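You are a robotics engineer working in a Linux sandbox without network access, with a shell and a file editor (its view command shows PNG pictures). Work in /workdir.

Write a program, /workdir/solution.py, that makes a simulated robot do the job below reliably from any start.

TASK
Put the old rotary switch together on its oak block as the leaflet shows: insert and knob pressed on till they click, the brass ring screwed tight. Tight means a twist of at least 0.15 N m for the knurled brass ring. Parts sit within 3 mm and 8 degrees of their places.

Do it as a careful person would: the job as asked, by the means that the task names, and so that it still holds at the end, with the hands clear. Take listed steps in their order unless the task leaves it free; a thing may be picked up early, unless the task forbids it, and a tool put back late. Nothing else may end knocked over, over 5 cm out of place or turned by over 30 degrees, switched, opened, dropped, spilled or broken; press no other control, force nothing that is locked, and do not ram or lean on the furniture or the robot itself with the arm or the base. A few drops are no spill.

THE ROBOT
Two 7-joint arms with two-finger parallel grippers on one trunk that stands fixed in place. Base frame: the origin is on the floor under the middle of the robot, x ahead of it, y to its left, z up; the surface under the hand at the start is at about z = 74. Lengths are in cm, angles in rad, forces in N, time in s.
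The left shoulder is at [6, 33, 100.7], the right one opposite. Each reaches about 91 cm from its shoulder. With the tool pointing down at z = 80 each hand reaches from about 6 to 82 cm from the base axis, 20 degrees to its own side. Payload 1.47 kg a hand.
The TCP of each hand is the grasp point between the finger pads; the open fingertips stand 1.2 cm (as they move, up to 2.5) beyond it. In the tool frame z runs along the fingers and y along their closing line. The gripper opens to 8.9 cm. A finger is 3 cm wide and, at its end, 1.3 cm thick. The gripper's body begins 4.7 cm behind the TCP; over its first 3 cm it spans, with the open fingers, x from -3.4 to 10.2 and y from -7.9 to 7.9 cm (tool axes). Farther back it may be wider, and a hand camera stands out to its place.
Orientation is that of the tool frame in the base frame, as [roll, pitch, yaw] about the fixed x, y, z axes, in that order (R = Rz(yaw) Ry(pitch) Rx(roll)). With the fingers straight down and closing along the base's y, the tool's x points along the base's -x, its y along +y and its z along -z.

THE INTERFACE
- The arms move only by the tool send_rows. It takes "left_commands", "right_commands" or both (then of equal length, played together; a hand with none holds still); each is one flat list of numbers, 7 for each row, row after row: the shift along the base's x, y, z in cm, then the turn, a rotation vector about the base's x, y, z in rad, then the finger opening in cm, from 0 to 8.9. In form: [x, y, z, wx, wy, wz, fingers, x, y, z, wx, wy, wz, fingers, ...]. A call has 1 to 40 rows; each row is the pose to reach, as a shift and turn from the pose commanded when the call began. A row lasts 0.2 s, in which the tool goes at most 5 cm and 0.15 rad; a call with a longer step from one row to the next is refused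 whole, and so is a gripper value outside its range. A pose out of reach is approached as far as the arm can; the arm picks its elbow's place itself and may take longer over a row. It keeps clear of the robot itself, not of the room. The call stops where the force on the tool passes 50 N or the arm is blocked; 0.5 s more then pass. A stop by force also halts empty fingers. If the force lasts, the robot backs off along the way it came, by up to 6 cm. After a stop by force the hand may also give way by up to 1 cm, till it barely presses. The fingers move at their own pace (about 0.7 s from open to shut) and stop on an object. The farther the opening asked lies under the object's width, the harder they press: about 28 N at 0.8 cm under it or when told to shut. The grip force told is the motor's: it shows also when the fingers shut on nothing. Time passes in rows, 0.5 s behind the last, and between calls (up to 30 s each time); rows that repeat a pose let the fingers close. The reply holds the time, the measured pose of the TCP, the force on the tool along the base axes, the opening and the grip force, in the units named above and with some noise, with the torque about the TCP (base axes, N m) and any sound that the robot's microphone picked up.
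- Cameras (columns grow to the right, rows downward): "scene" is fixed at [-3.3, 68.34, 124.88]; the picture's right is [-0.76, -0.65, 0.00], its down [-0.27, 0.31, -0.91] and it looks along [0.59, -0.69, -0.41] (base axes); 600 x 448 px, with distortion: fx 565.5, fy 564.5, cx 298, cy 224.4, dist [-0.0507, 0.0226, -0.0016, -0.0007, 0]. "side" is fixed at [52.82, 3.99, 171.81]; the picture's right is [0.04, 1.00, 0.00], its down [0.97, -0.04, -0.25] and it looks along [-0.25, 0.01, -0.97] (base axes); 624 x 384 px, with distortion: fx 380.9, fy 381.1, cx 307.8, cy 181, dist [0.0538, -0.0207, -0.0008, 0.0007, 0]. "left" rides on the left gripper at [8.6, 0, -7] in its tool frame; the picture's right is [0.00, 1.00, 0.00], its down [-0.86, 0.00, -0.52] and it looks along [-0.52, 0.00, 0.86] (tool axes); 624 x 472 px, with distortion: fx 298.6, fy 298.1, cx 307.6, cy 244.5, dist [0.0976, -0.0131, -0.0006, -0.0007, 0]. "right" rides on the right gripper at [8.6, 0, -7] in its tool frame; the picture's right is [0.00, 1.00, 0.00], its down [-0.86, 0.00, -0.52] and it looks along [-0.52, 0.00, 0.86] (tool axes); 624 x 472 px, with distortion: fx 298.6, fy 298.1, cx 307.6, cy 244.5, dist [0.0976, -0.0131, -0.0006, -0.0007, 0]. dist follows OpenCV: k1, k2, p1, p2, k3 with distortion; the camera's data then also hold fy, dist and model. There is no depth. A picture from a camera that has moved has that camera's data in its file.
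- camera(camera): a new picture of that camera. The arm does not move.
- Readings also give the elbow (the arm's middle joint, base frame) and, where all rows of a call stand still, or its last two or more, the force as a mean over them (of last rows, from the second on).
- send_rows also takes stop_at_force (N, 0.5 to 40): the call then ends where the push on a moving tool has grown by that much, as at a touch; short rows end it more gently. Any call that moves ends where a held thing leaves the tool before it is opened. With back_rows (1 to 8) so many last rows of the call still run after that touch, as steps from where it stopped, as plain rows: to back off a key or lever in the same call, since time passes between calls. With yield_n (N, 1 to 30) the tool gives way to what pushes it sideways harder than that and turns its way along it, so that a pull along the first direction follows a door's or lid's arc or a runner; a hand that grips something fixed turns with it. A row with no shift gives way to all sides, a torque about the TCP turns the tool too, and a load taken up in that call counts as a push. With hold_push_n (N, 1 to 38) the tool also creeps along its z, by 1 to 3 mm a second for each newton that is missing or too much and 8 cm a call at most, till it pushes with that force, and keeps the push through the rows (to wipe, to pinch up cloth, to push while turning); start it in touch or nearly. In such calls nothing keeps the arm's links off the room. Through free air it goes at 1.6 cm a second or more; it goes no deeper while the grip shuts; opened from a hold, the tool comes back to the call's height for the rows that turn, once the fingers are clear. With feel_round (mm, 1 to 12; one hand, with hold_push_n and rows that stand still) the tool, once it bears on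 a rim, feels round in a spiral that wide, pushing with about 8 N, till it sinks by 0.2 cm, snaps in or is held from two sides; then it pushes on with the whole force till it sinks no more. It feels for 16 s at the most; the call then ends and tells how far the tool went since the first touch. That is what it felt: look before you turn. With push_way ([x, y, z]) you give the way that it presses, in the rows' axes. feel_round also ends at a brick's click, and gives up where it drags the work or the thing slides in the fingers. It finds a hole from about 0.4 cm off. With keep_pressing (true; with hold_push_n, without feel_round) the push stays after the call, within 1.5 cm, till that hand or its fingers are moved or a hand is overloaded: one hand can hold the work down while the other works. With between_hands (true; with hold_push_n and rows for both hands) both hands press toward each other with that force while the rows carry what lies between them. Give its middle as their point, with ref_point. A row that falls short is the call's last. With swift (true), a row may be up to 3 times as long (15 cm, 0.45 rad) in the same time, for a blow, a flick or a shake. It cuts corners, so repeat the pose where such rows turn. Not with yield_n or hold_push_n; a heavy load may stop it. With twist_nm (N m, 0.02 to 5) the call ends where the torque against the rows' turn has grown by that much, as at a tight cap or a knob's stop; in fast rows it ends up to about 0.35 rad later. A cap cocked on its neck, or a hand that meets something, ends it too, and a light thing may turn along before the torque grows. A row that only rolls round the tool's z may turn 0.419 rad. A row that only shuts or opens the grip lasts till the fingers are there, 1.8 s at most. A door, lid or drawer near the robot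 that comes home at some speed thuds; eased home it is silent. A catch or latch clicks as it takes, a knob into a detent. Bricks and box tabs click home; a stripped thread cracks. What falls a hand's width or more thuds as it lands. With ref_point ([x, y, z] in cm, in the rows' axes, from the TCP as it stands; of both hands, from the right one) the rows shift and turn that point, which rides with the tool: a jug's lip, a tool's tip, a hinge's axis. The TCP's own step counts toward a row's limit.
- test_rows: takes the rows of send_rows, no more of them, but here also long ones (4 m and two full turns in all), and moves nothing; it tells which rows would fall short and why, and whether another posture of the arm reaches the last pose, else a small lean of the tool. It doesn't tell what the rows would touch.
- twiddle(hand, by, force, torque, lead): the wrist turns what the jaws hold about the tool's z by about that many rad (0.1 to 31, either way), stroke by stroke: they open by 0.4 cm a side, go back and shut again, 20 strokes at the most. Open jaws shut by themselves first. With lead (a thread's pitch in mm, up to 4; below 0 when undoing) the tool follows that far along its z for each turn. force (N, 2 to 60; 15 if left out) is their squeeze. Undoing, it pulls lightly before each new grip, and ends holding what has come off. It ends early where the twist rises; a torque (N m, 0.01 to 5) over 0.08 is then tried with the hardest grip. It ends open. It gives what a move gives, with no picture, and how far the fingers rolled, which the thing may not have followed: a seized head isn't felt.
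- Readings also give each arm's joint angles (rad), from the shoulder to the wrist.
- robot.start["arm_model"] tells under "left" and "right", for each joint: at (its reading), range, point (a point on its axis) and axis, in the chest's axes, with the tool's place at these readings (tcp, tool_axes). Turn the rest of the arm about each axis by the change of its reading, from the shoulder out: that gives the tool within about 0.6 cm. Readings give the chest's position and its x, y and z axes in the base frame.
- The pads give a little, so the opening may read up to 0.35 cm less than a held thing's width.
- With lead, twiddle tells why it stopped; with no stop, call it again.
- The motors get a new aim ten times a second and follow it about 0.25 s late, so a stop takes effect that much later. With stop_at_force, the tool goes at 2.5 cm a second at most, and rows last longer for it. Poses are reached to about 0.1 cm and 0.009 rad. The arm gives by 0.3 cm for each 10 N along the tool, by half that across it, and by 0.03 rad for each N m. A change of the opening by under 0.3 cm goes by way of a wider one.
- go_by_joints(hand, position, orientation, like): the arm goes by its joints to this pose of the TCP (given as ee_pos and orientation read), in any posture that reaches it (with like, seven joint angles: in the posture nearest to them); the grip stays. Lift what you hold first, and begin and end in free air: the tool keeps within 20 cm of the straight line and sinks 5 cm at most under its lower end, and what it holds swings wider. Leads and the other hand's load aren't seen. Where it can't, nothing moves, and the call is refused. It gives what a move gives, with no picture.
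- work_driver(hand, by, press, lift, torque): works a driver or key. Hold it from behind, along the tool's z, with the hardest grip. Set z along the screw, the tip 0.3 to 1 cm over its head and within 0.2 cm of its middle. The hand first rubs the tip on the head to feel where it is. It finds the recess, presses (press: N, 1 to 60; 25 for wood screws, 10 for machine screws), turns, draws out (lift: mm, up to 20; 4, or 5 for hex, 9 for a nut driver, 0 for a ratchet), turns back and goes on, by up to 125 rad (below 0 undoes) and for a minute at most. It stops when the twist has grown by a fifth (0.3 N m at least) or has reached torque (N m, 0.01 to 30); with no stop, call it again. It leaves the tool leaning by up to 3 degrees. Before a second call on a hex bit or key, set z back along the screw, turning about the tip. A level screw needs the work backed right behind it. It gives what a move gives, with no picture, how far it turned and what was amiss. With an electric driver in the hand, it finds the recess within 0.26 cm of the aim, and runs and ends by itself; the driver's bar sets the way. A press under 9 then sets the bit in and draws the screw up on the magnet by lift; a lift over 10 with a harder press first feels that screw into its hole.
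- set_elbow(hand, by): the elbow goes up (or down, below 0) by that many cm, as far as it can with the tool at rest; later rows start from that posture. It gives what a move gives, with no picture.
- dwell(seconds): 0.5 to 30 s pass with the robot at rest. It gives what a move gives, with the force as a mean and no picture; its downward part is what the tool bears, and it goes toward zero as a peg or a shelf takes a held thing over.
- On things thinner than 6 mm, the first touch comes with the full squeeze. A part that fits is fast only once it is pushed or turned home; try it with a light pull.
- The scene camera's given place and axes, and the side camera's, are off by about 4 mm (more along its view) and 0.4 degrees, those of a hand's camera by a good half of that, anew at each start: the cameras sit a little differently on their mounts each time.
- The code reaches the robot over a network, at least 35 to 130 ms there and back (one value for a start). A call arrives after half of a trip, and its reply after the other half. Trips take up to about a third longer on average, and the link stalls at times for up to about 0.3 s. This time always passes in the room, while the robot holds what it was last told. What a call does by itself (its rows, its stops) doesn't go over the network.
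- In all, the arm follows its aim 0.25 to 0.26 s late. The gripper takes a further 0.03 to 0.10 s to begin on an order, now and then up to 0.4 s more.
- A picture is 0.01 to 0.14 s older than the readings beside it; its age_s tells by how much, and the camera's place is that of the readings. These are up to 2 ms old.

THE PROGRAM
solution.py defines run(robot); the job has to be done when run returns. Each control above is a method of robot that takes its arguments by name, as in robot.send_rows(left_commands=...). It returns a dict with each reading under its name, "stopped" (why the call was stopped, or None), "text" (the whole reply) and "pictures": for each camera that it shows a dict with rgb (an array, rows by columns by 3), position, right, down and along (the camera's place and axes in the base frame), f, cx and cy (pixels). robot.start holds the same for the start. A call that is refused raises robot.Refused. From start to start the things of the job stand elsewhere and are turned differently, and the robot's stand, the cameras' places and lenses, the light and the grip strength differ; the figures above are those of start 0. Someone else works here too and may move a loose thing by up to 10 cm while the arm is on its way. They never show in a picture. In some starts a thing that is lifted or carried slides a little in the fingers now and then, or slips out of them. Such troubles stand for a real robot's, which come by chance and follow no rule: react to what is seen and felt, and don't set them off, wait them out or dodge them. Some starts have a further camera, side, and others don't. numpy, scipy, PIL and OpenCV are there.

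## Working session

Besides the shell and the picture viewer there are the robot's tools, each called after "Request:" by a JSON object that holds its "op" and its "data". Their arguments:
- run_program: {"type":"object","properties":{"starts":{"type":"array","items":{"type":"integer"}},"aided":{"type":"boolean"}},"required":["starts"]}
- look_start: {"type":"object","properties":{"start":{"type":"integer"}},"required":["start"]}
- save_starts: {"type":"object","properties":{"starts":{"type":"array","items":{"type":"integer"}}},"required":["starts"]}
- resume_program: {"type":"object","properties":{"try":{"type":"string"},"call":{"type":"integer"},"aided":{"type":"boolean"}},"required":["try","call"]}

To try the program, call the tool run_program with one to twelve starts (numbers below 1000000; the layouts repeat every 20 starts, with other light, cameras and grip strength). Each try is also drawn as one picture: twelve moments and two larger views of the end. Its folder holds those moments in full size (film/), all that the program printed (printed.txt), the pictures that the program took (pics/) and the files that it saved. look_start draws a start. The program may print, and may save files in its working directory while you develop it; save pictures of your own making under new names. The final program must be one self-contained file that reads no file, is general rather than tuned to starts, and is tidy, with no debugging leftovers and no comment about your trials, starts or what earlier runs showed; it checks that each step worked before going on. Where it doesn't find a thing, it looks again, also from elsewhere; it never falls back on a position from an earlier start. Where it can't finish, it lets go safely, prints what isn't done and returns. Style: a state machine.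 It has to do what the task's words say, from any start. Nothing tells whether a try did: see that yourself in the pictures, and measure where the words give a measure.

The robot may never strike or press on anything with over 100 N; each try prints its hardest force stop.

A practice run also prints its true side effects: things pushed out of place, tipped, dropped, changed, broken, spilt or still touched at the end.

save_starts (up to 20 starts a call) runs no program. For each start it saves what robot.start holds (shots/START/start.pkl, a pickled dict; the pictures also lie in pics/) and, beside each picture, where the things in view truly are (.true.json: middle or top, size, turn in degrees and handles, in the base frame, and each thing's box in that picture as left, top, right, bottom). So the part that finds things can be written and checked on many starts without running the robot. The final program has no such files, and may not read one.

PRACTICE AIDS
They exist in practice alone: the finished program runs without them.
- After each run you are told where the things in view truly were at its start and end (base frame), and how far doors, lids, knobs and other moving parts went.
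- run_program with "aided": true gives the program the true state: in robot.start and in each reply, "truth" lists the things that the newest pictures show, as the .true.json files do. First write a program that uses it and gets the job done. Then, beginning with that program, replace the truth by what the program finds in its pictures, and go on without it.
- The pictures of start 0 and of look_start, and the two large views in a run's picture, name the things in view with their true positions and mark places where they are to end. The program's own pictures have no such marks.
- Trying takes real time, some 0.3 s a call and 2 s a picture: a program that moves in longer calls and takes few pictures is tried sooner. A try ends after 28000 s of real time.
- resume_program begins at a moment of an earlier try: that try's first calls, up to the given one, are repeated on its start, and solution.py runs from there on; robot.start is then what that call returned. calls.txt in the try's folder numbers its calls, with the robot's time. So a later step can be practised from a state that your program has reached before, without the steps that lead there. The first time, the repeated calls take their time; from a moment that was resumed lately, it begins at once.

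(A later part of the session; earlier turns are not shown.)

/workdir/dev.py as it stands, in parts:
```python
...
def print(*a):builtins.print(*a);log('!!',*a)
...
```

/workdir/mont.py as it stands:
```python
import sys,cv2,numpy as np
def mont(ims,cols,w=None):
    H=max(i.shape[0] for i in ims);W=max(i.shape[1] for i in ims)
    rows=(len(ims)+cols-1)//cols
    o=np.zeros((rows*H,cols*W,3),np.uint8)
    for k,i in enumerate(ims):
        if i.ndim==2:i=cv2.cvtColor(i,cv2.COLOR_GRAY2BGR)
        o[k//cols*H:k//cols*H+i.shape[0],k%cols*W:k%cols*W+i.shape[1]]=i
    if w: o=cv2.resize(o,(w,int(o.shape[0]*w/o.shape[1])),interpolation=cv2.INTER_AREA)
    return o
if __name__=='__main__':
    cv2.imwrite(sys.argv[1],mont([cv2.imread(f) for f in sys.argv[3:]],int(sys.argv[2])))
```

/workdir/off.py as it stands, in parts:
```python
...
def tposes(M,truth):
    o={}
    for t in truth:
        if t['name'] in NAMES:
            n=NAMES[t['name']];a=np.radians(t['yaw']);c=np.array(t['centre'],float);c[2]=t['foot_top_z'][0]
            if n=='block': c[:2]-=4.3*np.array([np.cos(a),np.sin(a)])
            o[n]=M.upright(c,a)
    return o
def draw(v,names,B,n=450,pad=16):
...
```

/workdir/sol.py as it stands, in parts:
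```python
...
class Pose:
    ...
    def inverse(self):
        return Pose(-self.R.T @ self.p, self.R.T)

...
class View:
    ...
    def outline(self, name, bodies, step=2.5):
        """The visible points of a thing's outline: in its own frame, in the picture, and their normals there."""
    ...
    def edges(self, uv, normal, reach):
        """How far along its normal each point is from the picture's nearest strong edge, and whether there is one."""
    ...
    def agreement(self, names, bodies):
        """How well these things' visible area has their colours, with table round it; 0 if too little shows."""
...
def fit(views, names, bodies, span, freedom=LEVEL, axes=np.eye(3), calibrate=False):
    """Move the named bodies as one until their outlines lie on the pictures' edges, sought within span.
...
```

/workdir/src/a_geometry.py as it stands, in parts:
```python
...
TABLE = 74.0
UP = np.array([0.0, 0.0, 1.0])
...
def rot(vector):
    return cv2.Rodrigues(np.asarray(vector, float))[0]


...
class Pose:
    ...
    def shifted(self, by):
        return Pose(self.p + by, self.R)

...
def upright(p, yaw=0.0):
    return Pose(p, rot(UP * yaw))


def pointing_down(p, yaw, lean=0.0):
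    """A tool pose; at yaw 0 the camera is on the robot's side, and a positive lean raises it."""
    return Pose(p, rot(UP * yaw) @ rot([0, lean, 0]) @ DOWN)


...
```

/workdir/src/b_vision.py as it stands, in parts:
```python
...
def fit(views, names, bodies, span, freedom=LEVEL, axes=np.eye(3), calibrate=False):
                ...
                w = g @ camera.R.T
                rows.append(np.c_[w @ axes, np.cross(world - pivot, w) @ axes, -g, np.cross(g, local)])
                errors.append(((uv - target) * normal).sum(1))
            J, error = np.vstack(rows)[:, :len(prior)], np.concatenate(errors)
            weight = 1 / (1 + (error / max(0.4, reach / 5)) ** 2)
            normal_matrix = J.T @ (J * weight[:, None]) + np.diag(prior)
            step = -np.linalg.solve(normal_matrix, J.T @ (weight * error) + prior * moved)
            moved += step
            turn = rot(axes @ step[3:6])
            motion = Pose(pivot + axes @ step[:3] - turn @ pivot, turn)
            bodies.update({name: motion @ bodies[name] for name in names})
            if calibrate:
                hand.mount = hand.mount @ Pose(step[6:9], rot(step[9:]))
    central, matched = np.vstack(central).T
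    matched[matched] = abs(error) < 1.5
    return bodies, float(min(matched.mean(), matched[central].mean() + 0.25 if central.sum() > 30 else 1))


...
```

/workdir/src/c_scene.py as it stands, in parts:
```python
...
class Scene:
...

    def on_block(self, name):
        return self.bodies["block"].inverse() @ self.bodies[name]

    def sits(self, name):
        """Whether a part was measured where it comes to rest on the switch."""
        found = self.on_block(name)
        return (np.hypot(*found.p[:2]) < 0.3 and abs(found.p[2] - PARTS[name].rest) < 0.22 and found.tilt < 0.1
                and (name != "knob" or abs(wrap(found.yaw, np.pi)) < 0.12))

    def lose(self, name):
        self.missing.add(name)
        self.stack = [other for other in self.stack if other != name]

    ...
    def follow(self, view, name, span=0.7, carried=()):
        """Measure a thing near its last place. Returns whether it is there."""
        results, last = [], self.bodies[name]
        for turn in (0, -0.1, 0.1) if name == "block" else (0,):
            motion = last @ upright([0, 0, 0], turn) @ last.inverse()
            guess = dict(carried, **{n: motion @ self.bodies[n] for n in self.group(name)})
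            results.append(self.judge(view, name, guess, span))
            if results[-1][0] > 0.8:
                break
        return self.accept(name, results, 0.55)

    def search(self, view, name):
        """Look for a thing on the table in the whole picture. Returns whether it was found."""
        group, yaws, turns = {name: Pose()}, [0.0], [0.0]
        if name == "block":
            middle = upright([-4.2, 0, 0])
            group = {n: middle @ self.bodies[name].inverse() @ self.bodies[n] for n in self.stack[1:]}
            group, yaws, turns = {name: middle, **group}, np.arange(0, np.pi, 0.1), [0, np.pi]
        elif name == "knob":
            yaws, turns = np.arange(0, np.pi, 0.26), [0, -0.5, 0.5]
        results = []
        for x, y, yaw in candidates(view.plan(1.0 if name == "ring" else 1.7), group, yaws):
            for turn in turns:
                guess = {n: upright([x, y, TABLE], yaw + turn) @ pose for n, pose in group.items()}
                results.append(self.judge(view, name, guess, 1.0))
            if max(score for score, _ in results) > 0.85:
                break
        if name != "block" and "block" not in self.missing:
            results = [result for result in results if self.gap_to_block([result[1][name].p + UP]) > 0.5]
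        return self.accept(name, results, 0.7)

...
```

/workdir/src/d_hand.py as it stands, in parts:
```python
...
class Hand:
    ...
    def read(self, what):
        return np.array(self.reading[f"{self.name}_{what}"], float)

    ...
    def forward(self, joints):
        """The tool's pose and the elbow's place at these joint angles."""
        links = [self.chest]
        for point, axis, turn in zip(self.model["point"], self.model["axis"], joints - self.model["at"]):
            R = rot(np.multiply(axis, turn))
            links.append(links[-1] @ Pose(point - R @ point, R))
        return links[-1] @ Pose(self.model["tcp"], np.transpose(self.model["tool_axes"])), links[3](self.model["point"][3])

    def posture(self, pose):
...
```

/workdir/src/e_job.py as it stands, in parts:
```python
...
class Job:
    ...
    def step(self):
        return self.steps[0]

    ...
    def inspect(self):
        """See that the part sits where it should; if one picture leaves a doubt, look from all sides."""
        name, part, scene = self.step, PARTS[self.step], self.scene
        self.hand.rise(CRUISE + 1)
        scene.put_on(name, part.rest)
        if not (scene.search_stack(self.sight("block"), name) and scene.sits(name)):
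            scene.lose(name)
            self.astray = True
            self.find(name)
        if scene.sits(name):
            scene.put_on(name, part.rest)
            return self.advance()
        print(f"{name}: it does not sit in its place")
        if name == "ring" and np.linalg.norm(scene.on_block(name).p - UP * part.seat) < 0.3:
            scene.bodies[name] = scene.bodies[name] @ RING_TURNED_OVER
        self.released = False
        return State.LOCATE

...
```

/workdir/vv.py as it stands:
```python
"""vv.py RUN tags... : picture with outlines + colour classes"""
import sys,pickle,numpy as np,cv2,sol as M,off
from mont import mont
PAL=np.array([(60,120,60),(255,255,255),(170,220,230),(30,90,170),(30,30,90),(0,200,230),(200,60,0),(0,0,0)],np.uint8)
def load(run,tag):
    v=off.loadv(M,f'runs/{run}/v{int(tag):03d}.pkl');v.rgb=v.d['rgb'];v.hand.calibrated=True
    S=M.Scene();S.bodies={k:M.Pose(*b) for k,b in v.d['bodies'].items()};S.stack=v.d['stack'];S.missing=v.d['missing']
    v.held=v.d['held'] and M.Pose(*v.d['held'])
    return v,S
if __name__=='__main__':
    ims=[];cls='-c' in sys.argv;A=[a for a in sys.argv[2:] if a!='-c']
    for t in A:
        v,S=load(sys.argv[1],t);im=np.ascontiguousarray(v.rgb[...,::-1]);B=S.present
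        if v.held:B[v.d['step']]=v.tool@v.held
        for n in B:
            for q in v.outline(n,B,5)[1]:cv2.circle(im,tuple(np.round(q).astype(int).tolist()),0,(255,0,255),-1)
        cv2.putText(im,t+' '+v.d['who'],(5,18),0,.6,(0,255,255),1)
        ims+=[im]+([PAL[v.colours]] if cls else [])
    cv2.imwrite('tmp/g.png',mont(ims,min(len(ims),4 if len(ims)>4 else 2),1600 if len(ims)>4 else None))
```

```bash
cd /workdir && python vv.py 034_start112 -c 86 87 88 89; grep -E 'SEE (follow|search) block|FIT calib' runs/034_start112/log.txt | head -48 | awk '{print $2,$4,$5,$6,$7}' | tr '\n' ';'; for s in 103 109; do grep -B7 -m2 'disagree' runs/034_start$s/log.txt | cut -c1-150; done
```

```text
search True [0.97, 0.47] <[39.0,;follow True [0.98] <[39.18, -20.13,;follow True [0.99] <[39.19, -20.2,;follow True [0.94] <[39.2, -20.18,;follow True [0.93] <[39.17, -20.17,;calibrate 0.99 <[39.2, -20.15, 74.0];follow True [1.0] <[39.18, -20.15,;follow True [0.99] <[39.19, -20.11,;follow True [0.96] <[39.21, -20.22,;follow True [0.95] <[39.21, -20.21,;follow True [0.95] <[39.22, -20.18,;follow True [0.93] <[39.24, -20.19,;follow True [0.93] <[39.23, -20.21,;follow True [0.93] <[39.22, -20.22,;follow True [0.94] <[39.2, -20.28,;follow True [0.94] <[39.2, -20.27,;follow True [0.93] <[39.21, -20.3,;follow True [0.93] <[39.25, -20.25,;follow True [0.92] <[39.19, -20.21,;follow True [0.93] <[39.2, -20.14,;follow True [0.93] <[39.2, -20.13,;follow True [0.92] <[39.14, -20.06,;follow True [0.92] <[39.17, -20.07,;follow True [0.92] <[39.1, -20.1,;follow True [0.92] <[39.09, -20.08,;follow True [0.93] <[39.14, -20.05,;follow True [0.93] <[39.19, -20.05,;follow True [0.93] <[39.21, -20.06,;follow True [0.93] <[39.17, -20.01,;follow True [0.86] <[39.17, -20.04,;follow True [0.89] <[39.13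, -19.98,;follow True [0.8] <[39.1, -20.15,;follow True [0.63, 0.63, 0.62];follow False [0.46, 0.43, 0.3];search False [0.67, 0.44, 0.36];search True [0.72, 0.68, 0.6];follow True [0.73, 0.73, 0.56];follow False [0.17, 0.15, 0.12];search False [0.49, 0.42, 0.37];search False [0.54, 0.41, 0.41];search False [0.37, 0.33, 0.3];search False [0.44, 0.42, 0.34];search False [0.51, 0.35, 0.3];search False [0.45, 0.34, 0.23];search False [0.46, 0.33, 0.28];search False [0.36, 0.31, 0.26];search False [0.47, 0.39, 0.34];search False [0.5, 0.47, 0.38];  [992] r swing<travel [52.55, -9.04, 86.14] y143 F[0.7, 0.3, 0.5] Tz-0.05 o8.87 g0 E[21, -27, 126] j0.9 block=[47.03, -5.7, 74.0]/-19/0 knob=[47.5, -
  LOOK v109 look_round<calibrate
  SEE follow block True [0.7, 0.7, 0.47] <[46.98, -5.81, 74.0] -19.7>  err=[-0.05, -0.11, 0.0]/-1
  SEE follow block True [0.77, 0.76, 0.48] <[47.19, -5.89, 74.0] -19.6>  err=[0.15, -0.19, 0.0]/-1
  SEE follow block True [0.67, 0.66, 0.56] <[47.33, -5.72, 74.0] -19.6>  err=[0.3, -0.02, 0.0]/-1
  SEE follow block True [0.72, 0.72, 0.59] <[47.18, -5.82, 74.0] -19.7>  err=[0.14, -0.12, 0.0]/-1
  FIT calibrate block 0.72 <[47.11, -5.66, 74.0] -19.6> [-0.15  0.13  0.05] 4
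!! knob: the pictures of the block disagree
--
  [1045] r swing<travel [52.44, -9.14, 86.04] y143 F[-0.2, -0.3, 0.6] Tz-0.02 o8.87 g0 E[21, -27, 126] j0.9 block=[47.03, -5.7, 74.0]/-19/0 knob=[47.5
  LOOK v119 look_round<calibrate
  SEE follow block True [0.71, 0.71, 0.5] <[46.99, -5.8, 74.0] -19.7>  err=[-0.04, -0.1, 0.0]/-1
  SEE follow block True [0.76, 0.66, 0.47] <[47.14, -5.89, 74.0] -19.7>  err=[0.11, -0.19, 0.0]/-1
  SEE follow block True [0.68, 0.66, 0.49] <[47.33, -5.74, 74.0] -19.7>  err=[0.29, -0.04, 0.0]/-1
  SEE follow block True [0.71, 0.71, 0.58] <[47.19, -5.83, 74.0] -19.7>  err=[0.15, -0.13, 0.0]/-1
  FIT calibrate block 0.72 <[47.12, -5.66, 74.0] -19.7> [-0.1   0.19  0.05] 4
!! knob: the pictures of the block disagree
  [512] r swing<travel [53.84, 10.32, 86.09] y-73 F[0.2, 0.0, 0.0] Tz0.0 o8.87 g0 E[24, -15, 117] j-1.0 block=[56.46, 6.4, 74.0]/-146/0 knob=[41.1, -2
  LOOK v062 look_round<calibrate
  SEE follow block True [0.87] <[56.62, 6.46, 74.0] -145.8>  err=[0.16, 0.06, 0.0]/0
  SEE follow block True [0.94] <[56.53, 6.6, 74.0] -146.5>  err=[0.06, 0.2, 0.0]/-1
  SEE follow block True [0.8] <[56.21, 6.5, 74.0] -149.5>  err=[-0.25, 0.1, 0.0]/-3
  SEE follow block True [0.66, 0.64, 0.49] <[56.68, 5.81, 74.0] -157.5>  err=[0.22, -0.6, 0.0]/-12
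  FIT calibrate block 0.64 <[56.59, 6.45, 74.0] -157.7> [-0.11  0.07 -0.9 ] 4
!! knob: the pictures of the block disagree
--
  [566] r swing<travel [53.98, 10.14, 86.11] y-73 F[-0.1, 0.4, 0.2] Tz0.0 o8.87 g0 E[24, -15, 116] j-1.0 block=[56.46, 6.4, 74.0]/-146/0 knob=[41.1, -
  LOOK v072 look_round<calibrate
  SEE follow block True [0.69, 0.69, 0.45] <[56.62, 6.39, 74.0] -145.7>  err=[0.15, -0.01, 0.0]/0
  SEE follow block True [0.69, 0.68, 0.49] <[56.54, 6.54, 74.0] -145.4>  err=[0.08, 0.13, 0.0]/1
  SEE follow block True [0.61, 0.61, 0.48] <[56.41, 6.57, 74.0] -145.4>  err=[-0.06, 0.16, 0.0]/1
  SEE follow block True [0.69, 0.66, 0.45] <[56.43, 6.41, 74.0] -145.5>  err=[-0.03, 0.0, 0.0]/0
  FIT calibrate block 0.65 <[56.5, 6.43, 74.0] -145.7> [-0.05 -0.15  0.07] 4
!! knob: the pictures of the block disagree
```

View /workdir/tmp/g.png

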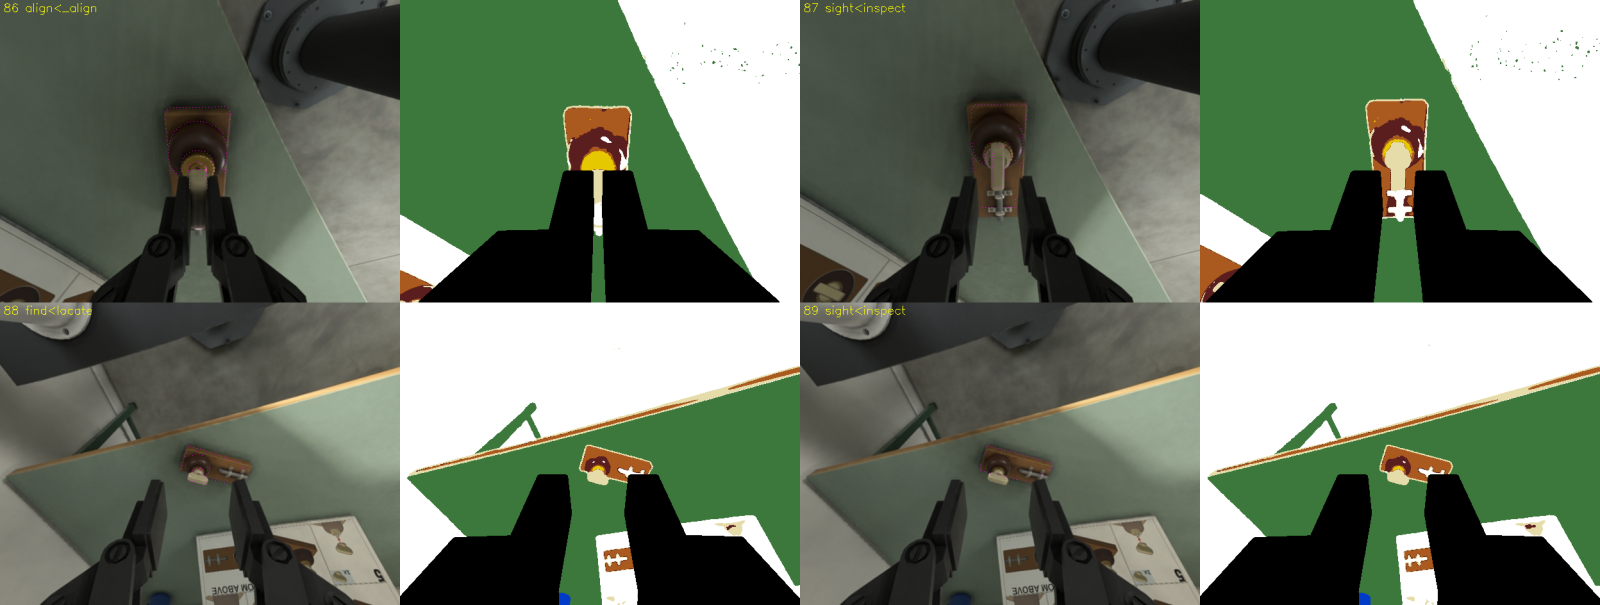

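```bash
cd /workdir && cat > zz.py <<'E'
"""zz.py run:tag ... zoom on the stack, with the pose refit from truth"""
import sys,numpy as np,cv2,vv,off,sol as M
from mont import mont
ims=[]
for a in sys.argv[1:]:
    r,t=a.split(':');v,S=vv.load(r,t);B=S.present
    if v.held:B[v.d['step']]=v.tool@v.held
    T=off.tposes(M,v.d['truth'])
    if 'block' in T:
        m=T['block']@B['block'].inverse()
        for n in S.stack:B[n]=m@B[n]
    B,q=M.fit([v],S.stack,B,0.7,M.ROUGHLY_LEVEL)
    per=[]
    for n in S.stack:
        p,uv,nr=v.outline(n,B)
        if len(p):
            o,s=v.edges(uv,nr,2);per.append((n,len(p),round(float((s&(abs(o)<1.5)).mean()),2),round(float(s.mean()),2),round(B[n].p[2],2)))
    print(a,round(q,2),round(v.agreement(S.stack,B),2),per,{n:T[n].p[2] for n in T})
    v.rgb=np.clip(v.rgb.astype(float)*1.7,0,255).astype(np.uint8)
    ims.append(off.draw(v,S.stack,B,520))
cv2.imwrite('tmp/g.png',mont(ims,3))
E
python zz.py 034_start112:86 034_start112:87 034_start112:88 034_start103:108 034_start109:61 034_start109:62 | sed 's/np.float64//g'
```

```text
034_start112:86 0.69 0.84 [('block', 74, 0.65, 0.82, (74.71)), ('cover', 58, 0.62, 0.74, (76.77)), ('ring', 46, 0.85, 0.96, (79.55))] {'block': (74.0), 'cover': (76.0), 'insert': (76.0), 'ring': (78.7), 'knob': (81.4)}
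034_start112:87 0.52 0.58 [('block', 40, 0.5, 0.5, (74.92)), ('cover', 28, 0.39, 0.71, (77.1)), ('ring', 5, 1.0, 1.0, (80.04)), ('knob', 83, 0.65, 0.93, (80.87))] {'block': (74.0), 'cover': (76.0), 'insert': (76.0), 'ring': (78.7), 'knob': (79.7)}
034_start112:88 0.62 0.82 [('block', 54, 0.63, 0.76, (74.0)), ('cover', 5, 0.4, 0.4, (76.18)), ('ring', 6, 1.0, 1.0, (79.13)), ('knob', 29, 0.62, 0.79, (79.95))] {'block': (74.0), 'cover': (76.0), 'insert': (76.0), 'ring': (78.7), 'knob': (79.7)}
034_start103:108 0.67 0.8 [('block', 172, 1.0, 1.0, (73.98)), ('insert', 85, 0.28, 0.38, (76.63)), ('cover', 74, 0.24, 0.41, (76.63)), ('ring', 77, 0.75, 0.81, (78.68))] {'block': (74.0), 'cover': (76.0), 'insert': (76.0), 'ring': (78.7), 'knob': (74.0)}
034_start109:61 0.9 0.81 [('block', 184, 0.99, 1.0, (74.08)), ('insert', 33, 0.73, 0.94, (76.08)), ('cover', 107, 0.89, 0.93, (76.08)), ('ring', 83, 0.8, 0.87, (78.78))] {'block': (74.0), 'cover': (76.0), 'insert': (76.0), 'ring': (78.7), 'knob': (74.0)}
034_start109:62 0.96 0.85 [('block', 185, 1.0, 1.0, (74.11)), ('insert', 32, 0.91, 1.0, (76.11)), ('cover', 86, 0.88, 0.93, (76.11)), ('ring', 67, 0.97, 0.97, (78.8))] {'block': (74.0), 'cover': (76.0), 'insert': (76.0), 'ring': (78.7), 'knob': (74.0)}
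```

View /workdir/tmp/g.png

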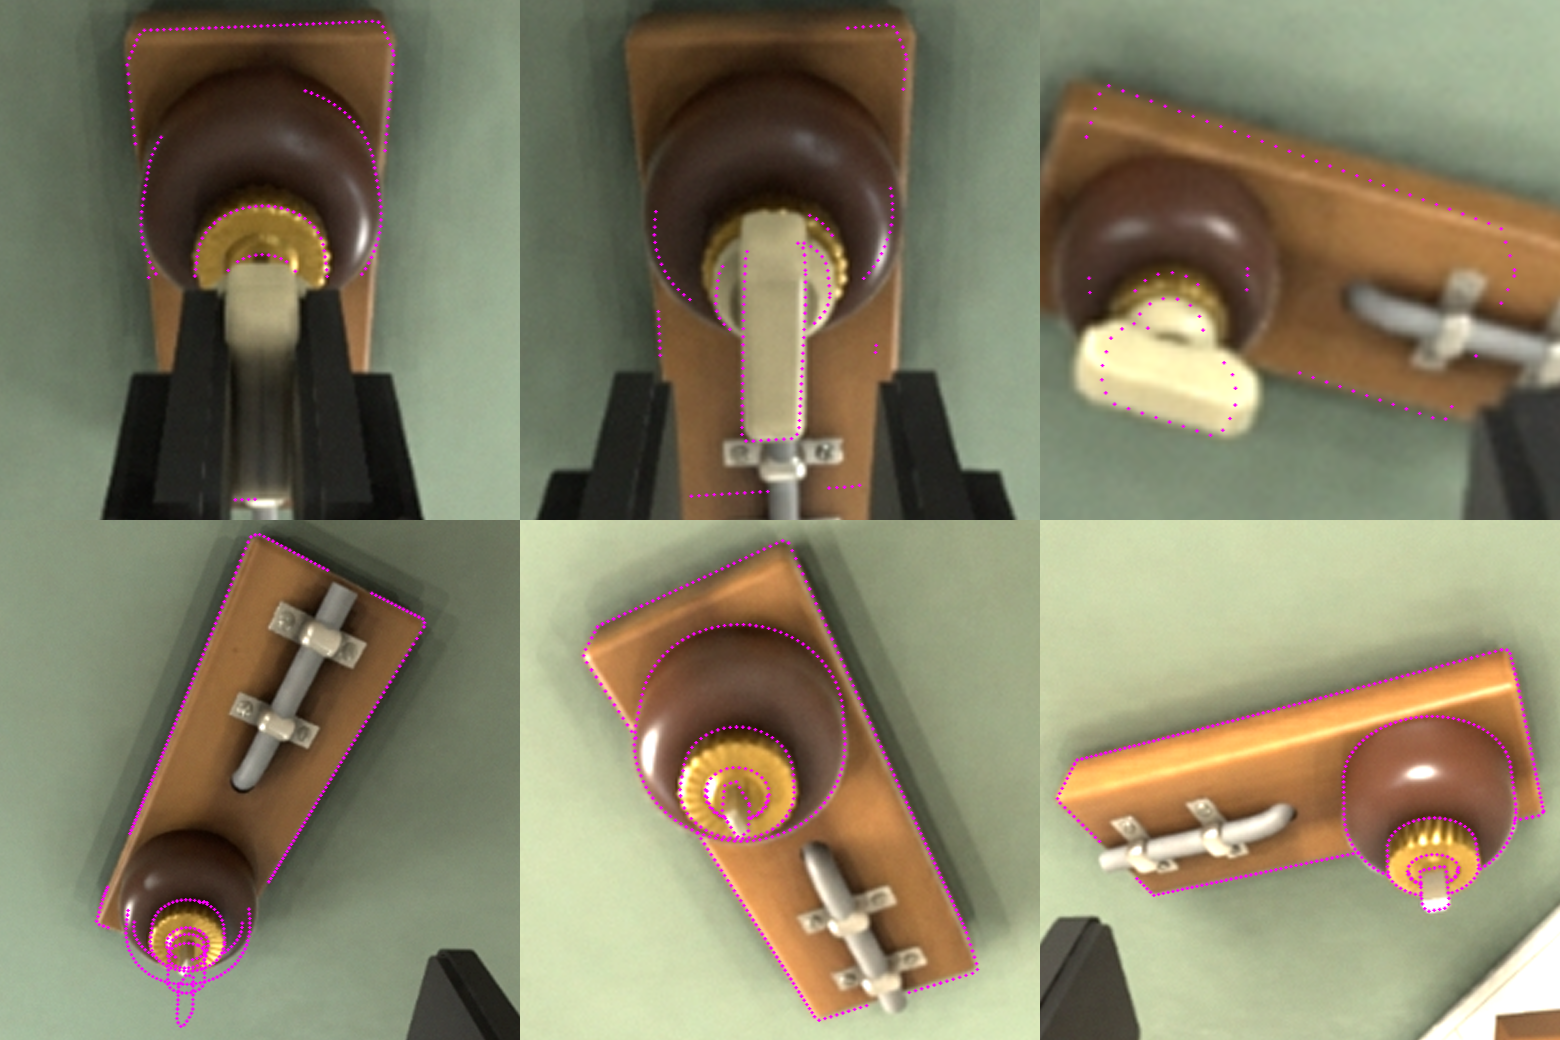

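```bash
cd /workdir && python - <<'E'
p='src/a_geometry.py';s=open(p).read()
s=s.replace('''def pointing_down(''','''def about(pivot, turn):
    return Pose(pivot - rot(turn) @ pivot, rot(turn))


def pointing_down(''')
open(p,'w').write(s)
p='src/b_vision.py';s=open(p).read()
s=s.replace('''            turn = rot(axes @ step[3:6])
            motion = Pose(pivot + axes @ step[:3] - turn @ pivot, turn)
''','''            motion = about(pivot, axes @ step[3:6]).shifted(axes @ step[:3])
''')
open(p,'w').write(s)
p='src/c_scene.py';s=open(p).read()
s=s.replace('''        results, last = [], self.bodies[name]
        for turn in (0, -0.1, 0.1) if name == "block" else (0,):
            motion = last @ upright([0, 0, 0], turn) @ last.inverse()
''','''        results = []
        for turn in (0, -0.1, 0.1) if name == "block" else (0,):
            motion = about(self.bodies[name].p, UP * turn)
''')
a=s.index('    def on_block(');b=s.index('    def lose(')
s=s[:a]+'''    def sits(self, name, height):
        """Whether a part was measured upright at this height, where nothing but the switch can hold it."""
        return abs(self.bodies[name].p[2] - TABLE - height) < 0.22 and self.bodies[name].tilt < 0.1

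'''+s[b:]
open(p,'w').write(s)
p='src/d_hand.py';s=open(p).read()
s=s.replace('''            R = rot(np.multiply(axis, turn))
            links.append(links[-1] @ Pose(point - R @ point, R))
        return links[-1] @ Pose(self.model["tcp"], np.transpose(self.model["tool_axes"])), links[3](self.model["point"][3])
''','''            links.append(links[-1] @ about(point, np.multiply(axis, turn)))
        tool = Pose(self.model["tcp"], np.transpose(self.model["tool_axes"]))
        return links[-1] @ tool, links[3](self.model["point"][3])
''')
open(p,'w').write(s)
p='src/e_job.py';s=open(p).read()
s=s.replace('name) and scene.sits(name)):','name) and scene.sits(name, part.rest)):').replace('if scene.sits(name):','if scene.sits(name, part.rest):')
s=s.replace('''if name == "ring" and np.linalg.norm(scene.on_block(name).p - UP * part.seat) < 0.3:''','''if name == "ring" and scene.sits(name, part.seat):''')
open(p,'w').write(s)
p='src/a_geometry.py';s=open(p).read()
s=s.replace('''    return Pose(pivot - rot(turn) @ pivot, rot(turn))
''','''    R = rot(turn)
    return Pose(pivot - R @ pivot, R)
''')
open(p,'w').write(s)
E
./build.sh; grep -B7 -m1 'ring is not between' runs/034_start116/log.txt | cut -c1-200; grep -B7 -A3 -m1 'blocked' runs/034_start108/log.txt | cut -c1-160;  grep -B7 -m1 'ring is not between' runs/034_start101/log.txt | cut -c1-200; grep -B7 -m1 'screw: the ring is not between' runs/034_start103/log.txt | cut -c1-200;  grep -B7 -m1 'cover is not between' runs/034_start118/log.txt | cut -c1-200
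```

```text
  [207] l swing<travel [38.41, 7.39, 87.97] y15 F[-0.2, 0.5, -0.1] Tz0.02 o4.55 g0 E[8, 31, 130] j-2.2 block=[33.77, 5.35, 74.0]/-99/0 ring=[38.4, 7.4, 74.0]/141/180 
  LOOK v029 sight<grasp
  SEE follow ring True [0.89] <[38.39, 7.43, 74.0] -7.3>  err=[-0.01, 0.03, 0.0]/32
  [208] l move<grasp [38.33, 7.45, 83.0] y16 F[-0.1, -0.6, -0.8] Tz0.02 o4.55 g0 E[11, 29, 130] j-2.2 block=[33.77, 5.35, 74.0]/-99/0 ring=[38.4, 7.4, 74.0]/141/180 
  [212] l move<grasp [38.47, 7.4, 76.62] y16 F[0.1, 0.1, -0.1] Tz0.0 o4.55 g0 E[15, 26, 128] j-2.2 block=[33.77, 5.35, 74.0]/-99/0 ring=[38.4, 7.4, 74.0]/141/180 inhand=[0.07, 0.01, 2.62] 
  LOOK v030 grasp<<module>
  SEE follow ring False [0.1]  
!! ring: the ring is not between the fingers
  SEE search ring True [0.71, 0.71, 0.6] <[57.32, 21.45, 74.0] 8.8>  err=[-0.08, -0.15, 0.0]/41
  LOOK v001 survey<<module>
  SEE search block True [0.97, 0.47] <[36.25, -23.28, 74.0] 51.9>  err=[0.0, -0.29, 0.0]/-0
  [9] l swing<travel [36.28, 26.81, 105.84] y61 F[-0.3, -0.2, 0.3] Tz0.0 o8.89 g0 E[-6, 31, 128] j-2.0 block=[36.25, -22.99, 74.0]/52/0 insert=[38.3, 13.8, 74.0
  [11] l swing<travel [31.12, 32.89, 105.47] y126 F[0.7, 0.5, -0.3] Tz-0.03 o8.89 g0 E[-11, 30, 125] j-1.0 block=[36.25, -22.99, 74.0]/52/0 insert=[38.3, 13.8, 
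  [13] l swing<travel [26.0, 39.02, 105.02] y-163 F[0.2, 0.2, -0.5] Tz0.01 o8.89 g0 E[-14, 27, 121] j0.0 block=[36.25, -22.99, 74.0]/52/0 insert=[38.3, 13.8, 74
  LOOK v002 survey<<module>
  [15] r swing<travel [42.6, -15.81, 99.81] y-11 F[0.0, 0.0, 0.3] Tz-0.03 o8.85 g0 E[6, -38, 130] j-2.4 block=[36.25, -22.99, 74.0]/52/0 insert=[38.3, 13.8, 74.
!! insert: stopped (right hand): the arm was blocked; the commanded pose is now the measured one
== RECOVER insert clicks 0 turns 0.00
== SURVEY insert clicks 0 turns 0.00
  [335] r swing<travel [30.46, 0.64, 88.01] y126 F[-0.6, 0.2, 0.7] Tz0.0 o4.55 g0 E[8, -30, 131] j1.9 block=[38.7, -2.08, 74.0]/-28/0 ring=[30.0, -0.1, 74.0]/71/0 
  LOOK v041 sight<grasp
  SEE follow ring True [0.6] <[30.46, 0.36, 74.0] 14.6>  err=[0.46, 0.46, 0.0]/-56
  [337] r move<grasp [30.37, 0.25, 83.0] y126 F[0.9, 0.3, 0.1] Tz-0.01 o4.55 g0 E[10, -28, 130] j1.9 block=[38.7, -2.08, 74.0]/-28/0 ring=[30.0, -0.1, 74.0]/71/0 
  [341] r move<grasp [30.46, 0.36, 76.71] y126 F[-0.4, 0.2, -0.1] Tz0.01 o4.55 g0 E[13, -25, 128] j1.9 block=[38.7, -2.08, 74.0]/-28/0 ring=[30.0, -0.1, 74.0]/71/0 inhand=[0.11, 0.64, 2.71] 
  LOOK v042 grasp<<module>
  SEE follow ring False [0.41]  
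!! ring: the ring is not between the fingers
== TIGHTEN screw clicks 1 turns 6.25
  [806] l swing<travel [47.08, -5.86, 86.05] y-103 F[-0.1, 0.5, 0.3] Tz0.0 o3.87 g0 E[18, 21, 125] j2.1 block=[47.09, -5.94, 74.0]/-17/0 insert=[47.1, -6.0, 76.0]/-18/0 ring=[47.1, -6.0, 78.7]/-32/0 
  LOOK v087 sight<grip_ring
  SEE follow block True [0.61, 0.6, 0.53] <[47.01, -5.65, 74.0] -12.9>  err=[-0.08, 0.29, -0.0]/4
  [810] l move<grip_ring [46.95, -5.62, 81.58] y-103 F[-0.8, -0.3, -0.5] Tz-0.01 o3.87 g0 E[19, 20, 124] j2.1 block=[47.09, -5.94, 74.0]/-17/0 insert=[47.1, -6.0, 76.0]/-18/0 ring=[47.1, -6.0, 78.7]/-
  LOOK v088 grip_ring<tighten
  SEE follow block False [0.18, 0.17, 0.17]  
!! screw: the ring is not between the fingers
  [93] l swing<travel [31.81, -15.54, 88.04] y12 F[0.9, -0.5, 0.1] Tz0.02 o7.32 g0 E[13, 20, 127] j-1.8 block=[42.24, -19.91, 74.0]/73/0 cover=[31.7, -15.2, 74.0]/77/0 
  LOOK v013 sight<grasp
  SEE follow cover True [0.96] <[31.68, -15.21, 74.0] 74.8>  err=[-0.02, -0.01, -0.0]/-2
  [94] l move<grasp [31.74, -15.19, 83.07] y12 F[0.4, 0.1, -0.4] Tz-0.01 o7.32 g0 E[15, 18, 126] j-1.8 block=[42.24, -19.91, 74.0]/73/0 cover=[25.9, -16.2, 74.0]/73/0 
  [98] l move<grasp [31.7, -15.22, 76.56] y12 F[0.2, 0.5, -0.1] Tz0.0 o7.32 g0 E[16, 16, 123] j-1.8 block=[42.24, -19.91, 74.0]/73/0 cover=[25.9, -16.2, 74.0]/73/0 inhand=[5.88, 0.23, 2.56] 
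  LOOK v014 grasp<<module>
  SEE follow cover False [0.04]  
!! cover: the cover is not between the fingers
```

```bash
cd /workdir && head -20 runs/034_start108/log.txt | grep -A4 'v002' | cut -c1-130; sed -n 18,32p runs/034_start108/log.txt | cut -c1-120; head -8 runs/034_start108/calls.txt; python - <<'E'
import vv,cv2,numpy as np,off,sol as M
from mont import mont
ims=[]
for r,t in(('034_start116',30),('034_start101',41),('034_start101',42)):
    v,S=vv.load(r,t);ims+=[np.ascontiguousarray(v.rgb[...,::-1]),vv.PAL[v.colours]]
    for n in S.present:
        for q in v.outline(n,S.present,5)[1]:cv2.circle(ims[-2],tuple(np.round(q).astype(int).tolist()),0,(255,0,255),-1)
    B,q=M.fit([v],['ring'],S.present,.4);print(q,v.agreement(['ring'],B),B['ring'].p)
cv2.imwrite('tmp/g.png',mont(ims[::2]+ims[1::2],3))
v,S=vv.load('034_start108',1);print(v.tool.p,v.tool.yaw)
E
```

```text
  LOOK v002 survey<<module>
  [15] r swing<travel [42.6, -15.81, 99.81] y-11 F[0.0, 0.0, 0.3] Tz-0.03 o8.85 g0 E[6, -38, 130] j-2.4 block=[36.25, -22.99, 74.0
!! insert: stopped (right hand): the arm was blocked; the commanded pose is now the measured one
== RECOVER insert clicks 0 turns 0.00
== SURVEY insert clicks 0 turns 0.00
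  LOOK v003 survey<<module>
  LOOK v004 survey<<module>
  [17] l swing<travel [25.99, 39.01, 105.01] y-163 F[-0.2, 0.5, -0.5] Tz0.01 o8.89 g0 E[-14, 27, 122] j0.0 block=[36.25,
  LOOK v005 survey<<module>
  [19] r swing<travel [37.05, -23.5, 101.51] y-67 F[-0.2, -0.7, -0.5] Tz0.02 o8.85 g0 E[-5, -31, 128] j-1.8 block=[36.25
  [21] r swing<travel [31.5, -31.28, 103.24] y-128 F[0.3, -0.6, 0.0] Tz0.02 o8.85 g0 E[-11, -30, 125] j-0.9 block=[36.25
  [23] r swing<travel [26.01, -39.03, 105.02] y163 F[-0.1, -0.2, -0.1] Tz-0.01 o8.85 g0 E[-14, -27, 122] j-0.0 block=[36
  LOOK v006 survey<<module>
== LOCATE insert clicks 0 turns 0.00
== CALIBRATE insert clicks 0 turns 0.00
  [24] r grip<look_round [26.04, -39.01, 105.02] y163 F[-0.8, -0.8, 0.3] Tz0.02 o8.85 g0 E[-14, -27, 122] j-0.0 block=[3
  [26] r swing<travel [29.29, -34.04, 98.97] y131 F[0.1, 0.3, -0.9] Tz-0.02 o8.85 g0 E[-13, -29, 123] j0.7 block=[36.25,
  [28] r swing<travel [32.56, -29.03, 92.98] y95 F[0.0, 0.1, 0.1] Tz-0.02 o8.85 g0 E[-9, -30, 126] j1.5 block=[36.25, -2
  [30] r swing<travel [35.9, -23.98, 86.93] y56 F[0.1, 0.1, -0.9] Tz-0.01 o8.85 g0 E[-1, -31, 130] j2.3 block=[36.25, -2
  LOOK v007 look_round<calibrate
1 8.9 s go_by_joints
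2 10.8 s go_by_joints
3 12.7 s go_by_joints
4 12.8 s camera
5 15.4 s go_by_joints
6 16.6 s go_by_joints
7 16.6 s camera
8 19.2 s go_by_joints
1.0 0.0 [38.40521659  7.39709142 74.        ]
0.5694444444444444 0.5104219 [30.48071469  0.33139758 74.00000001]
0.4083333333333333 0.5915755 [30.39240159  0.25990752 74.        ]
[ 44.03 -14.24  98.68] 0.00040734641020666556
```

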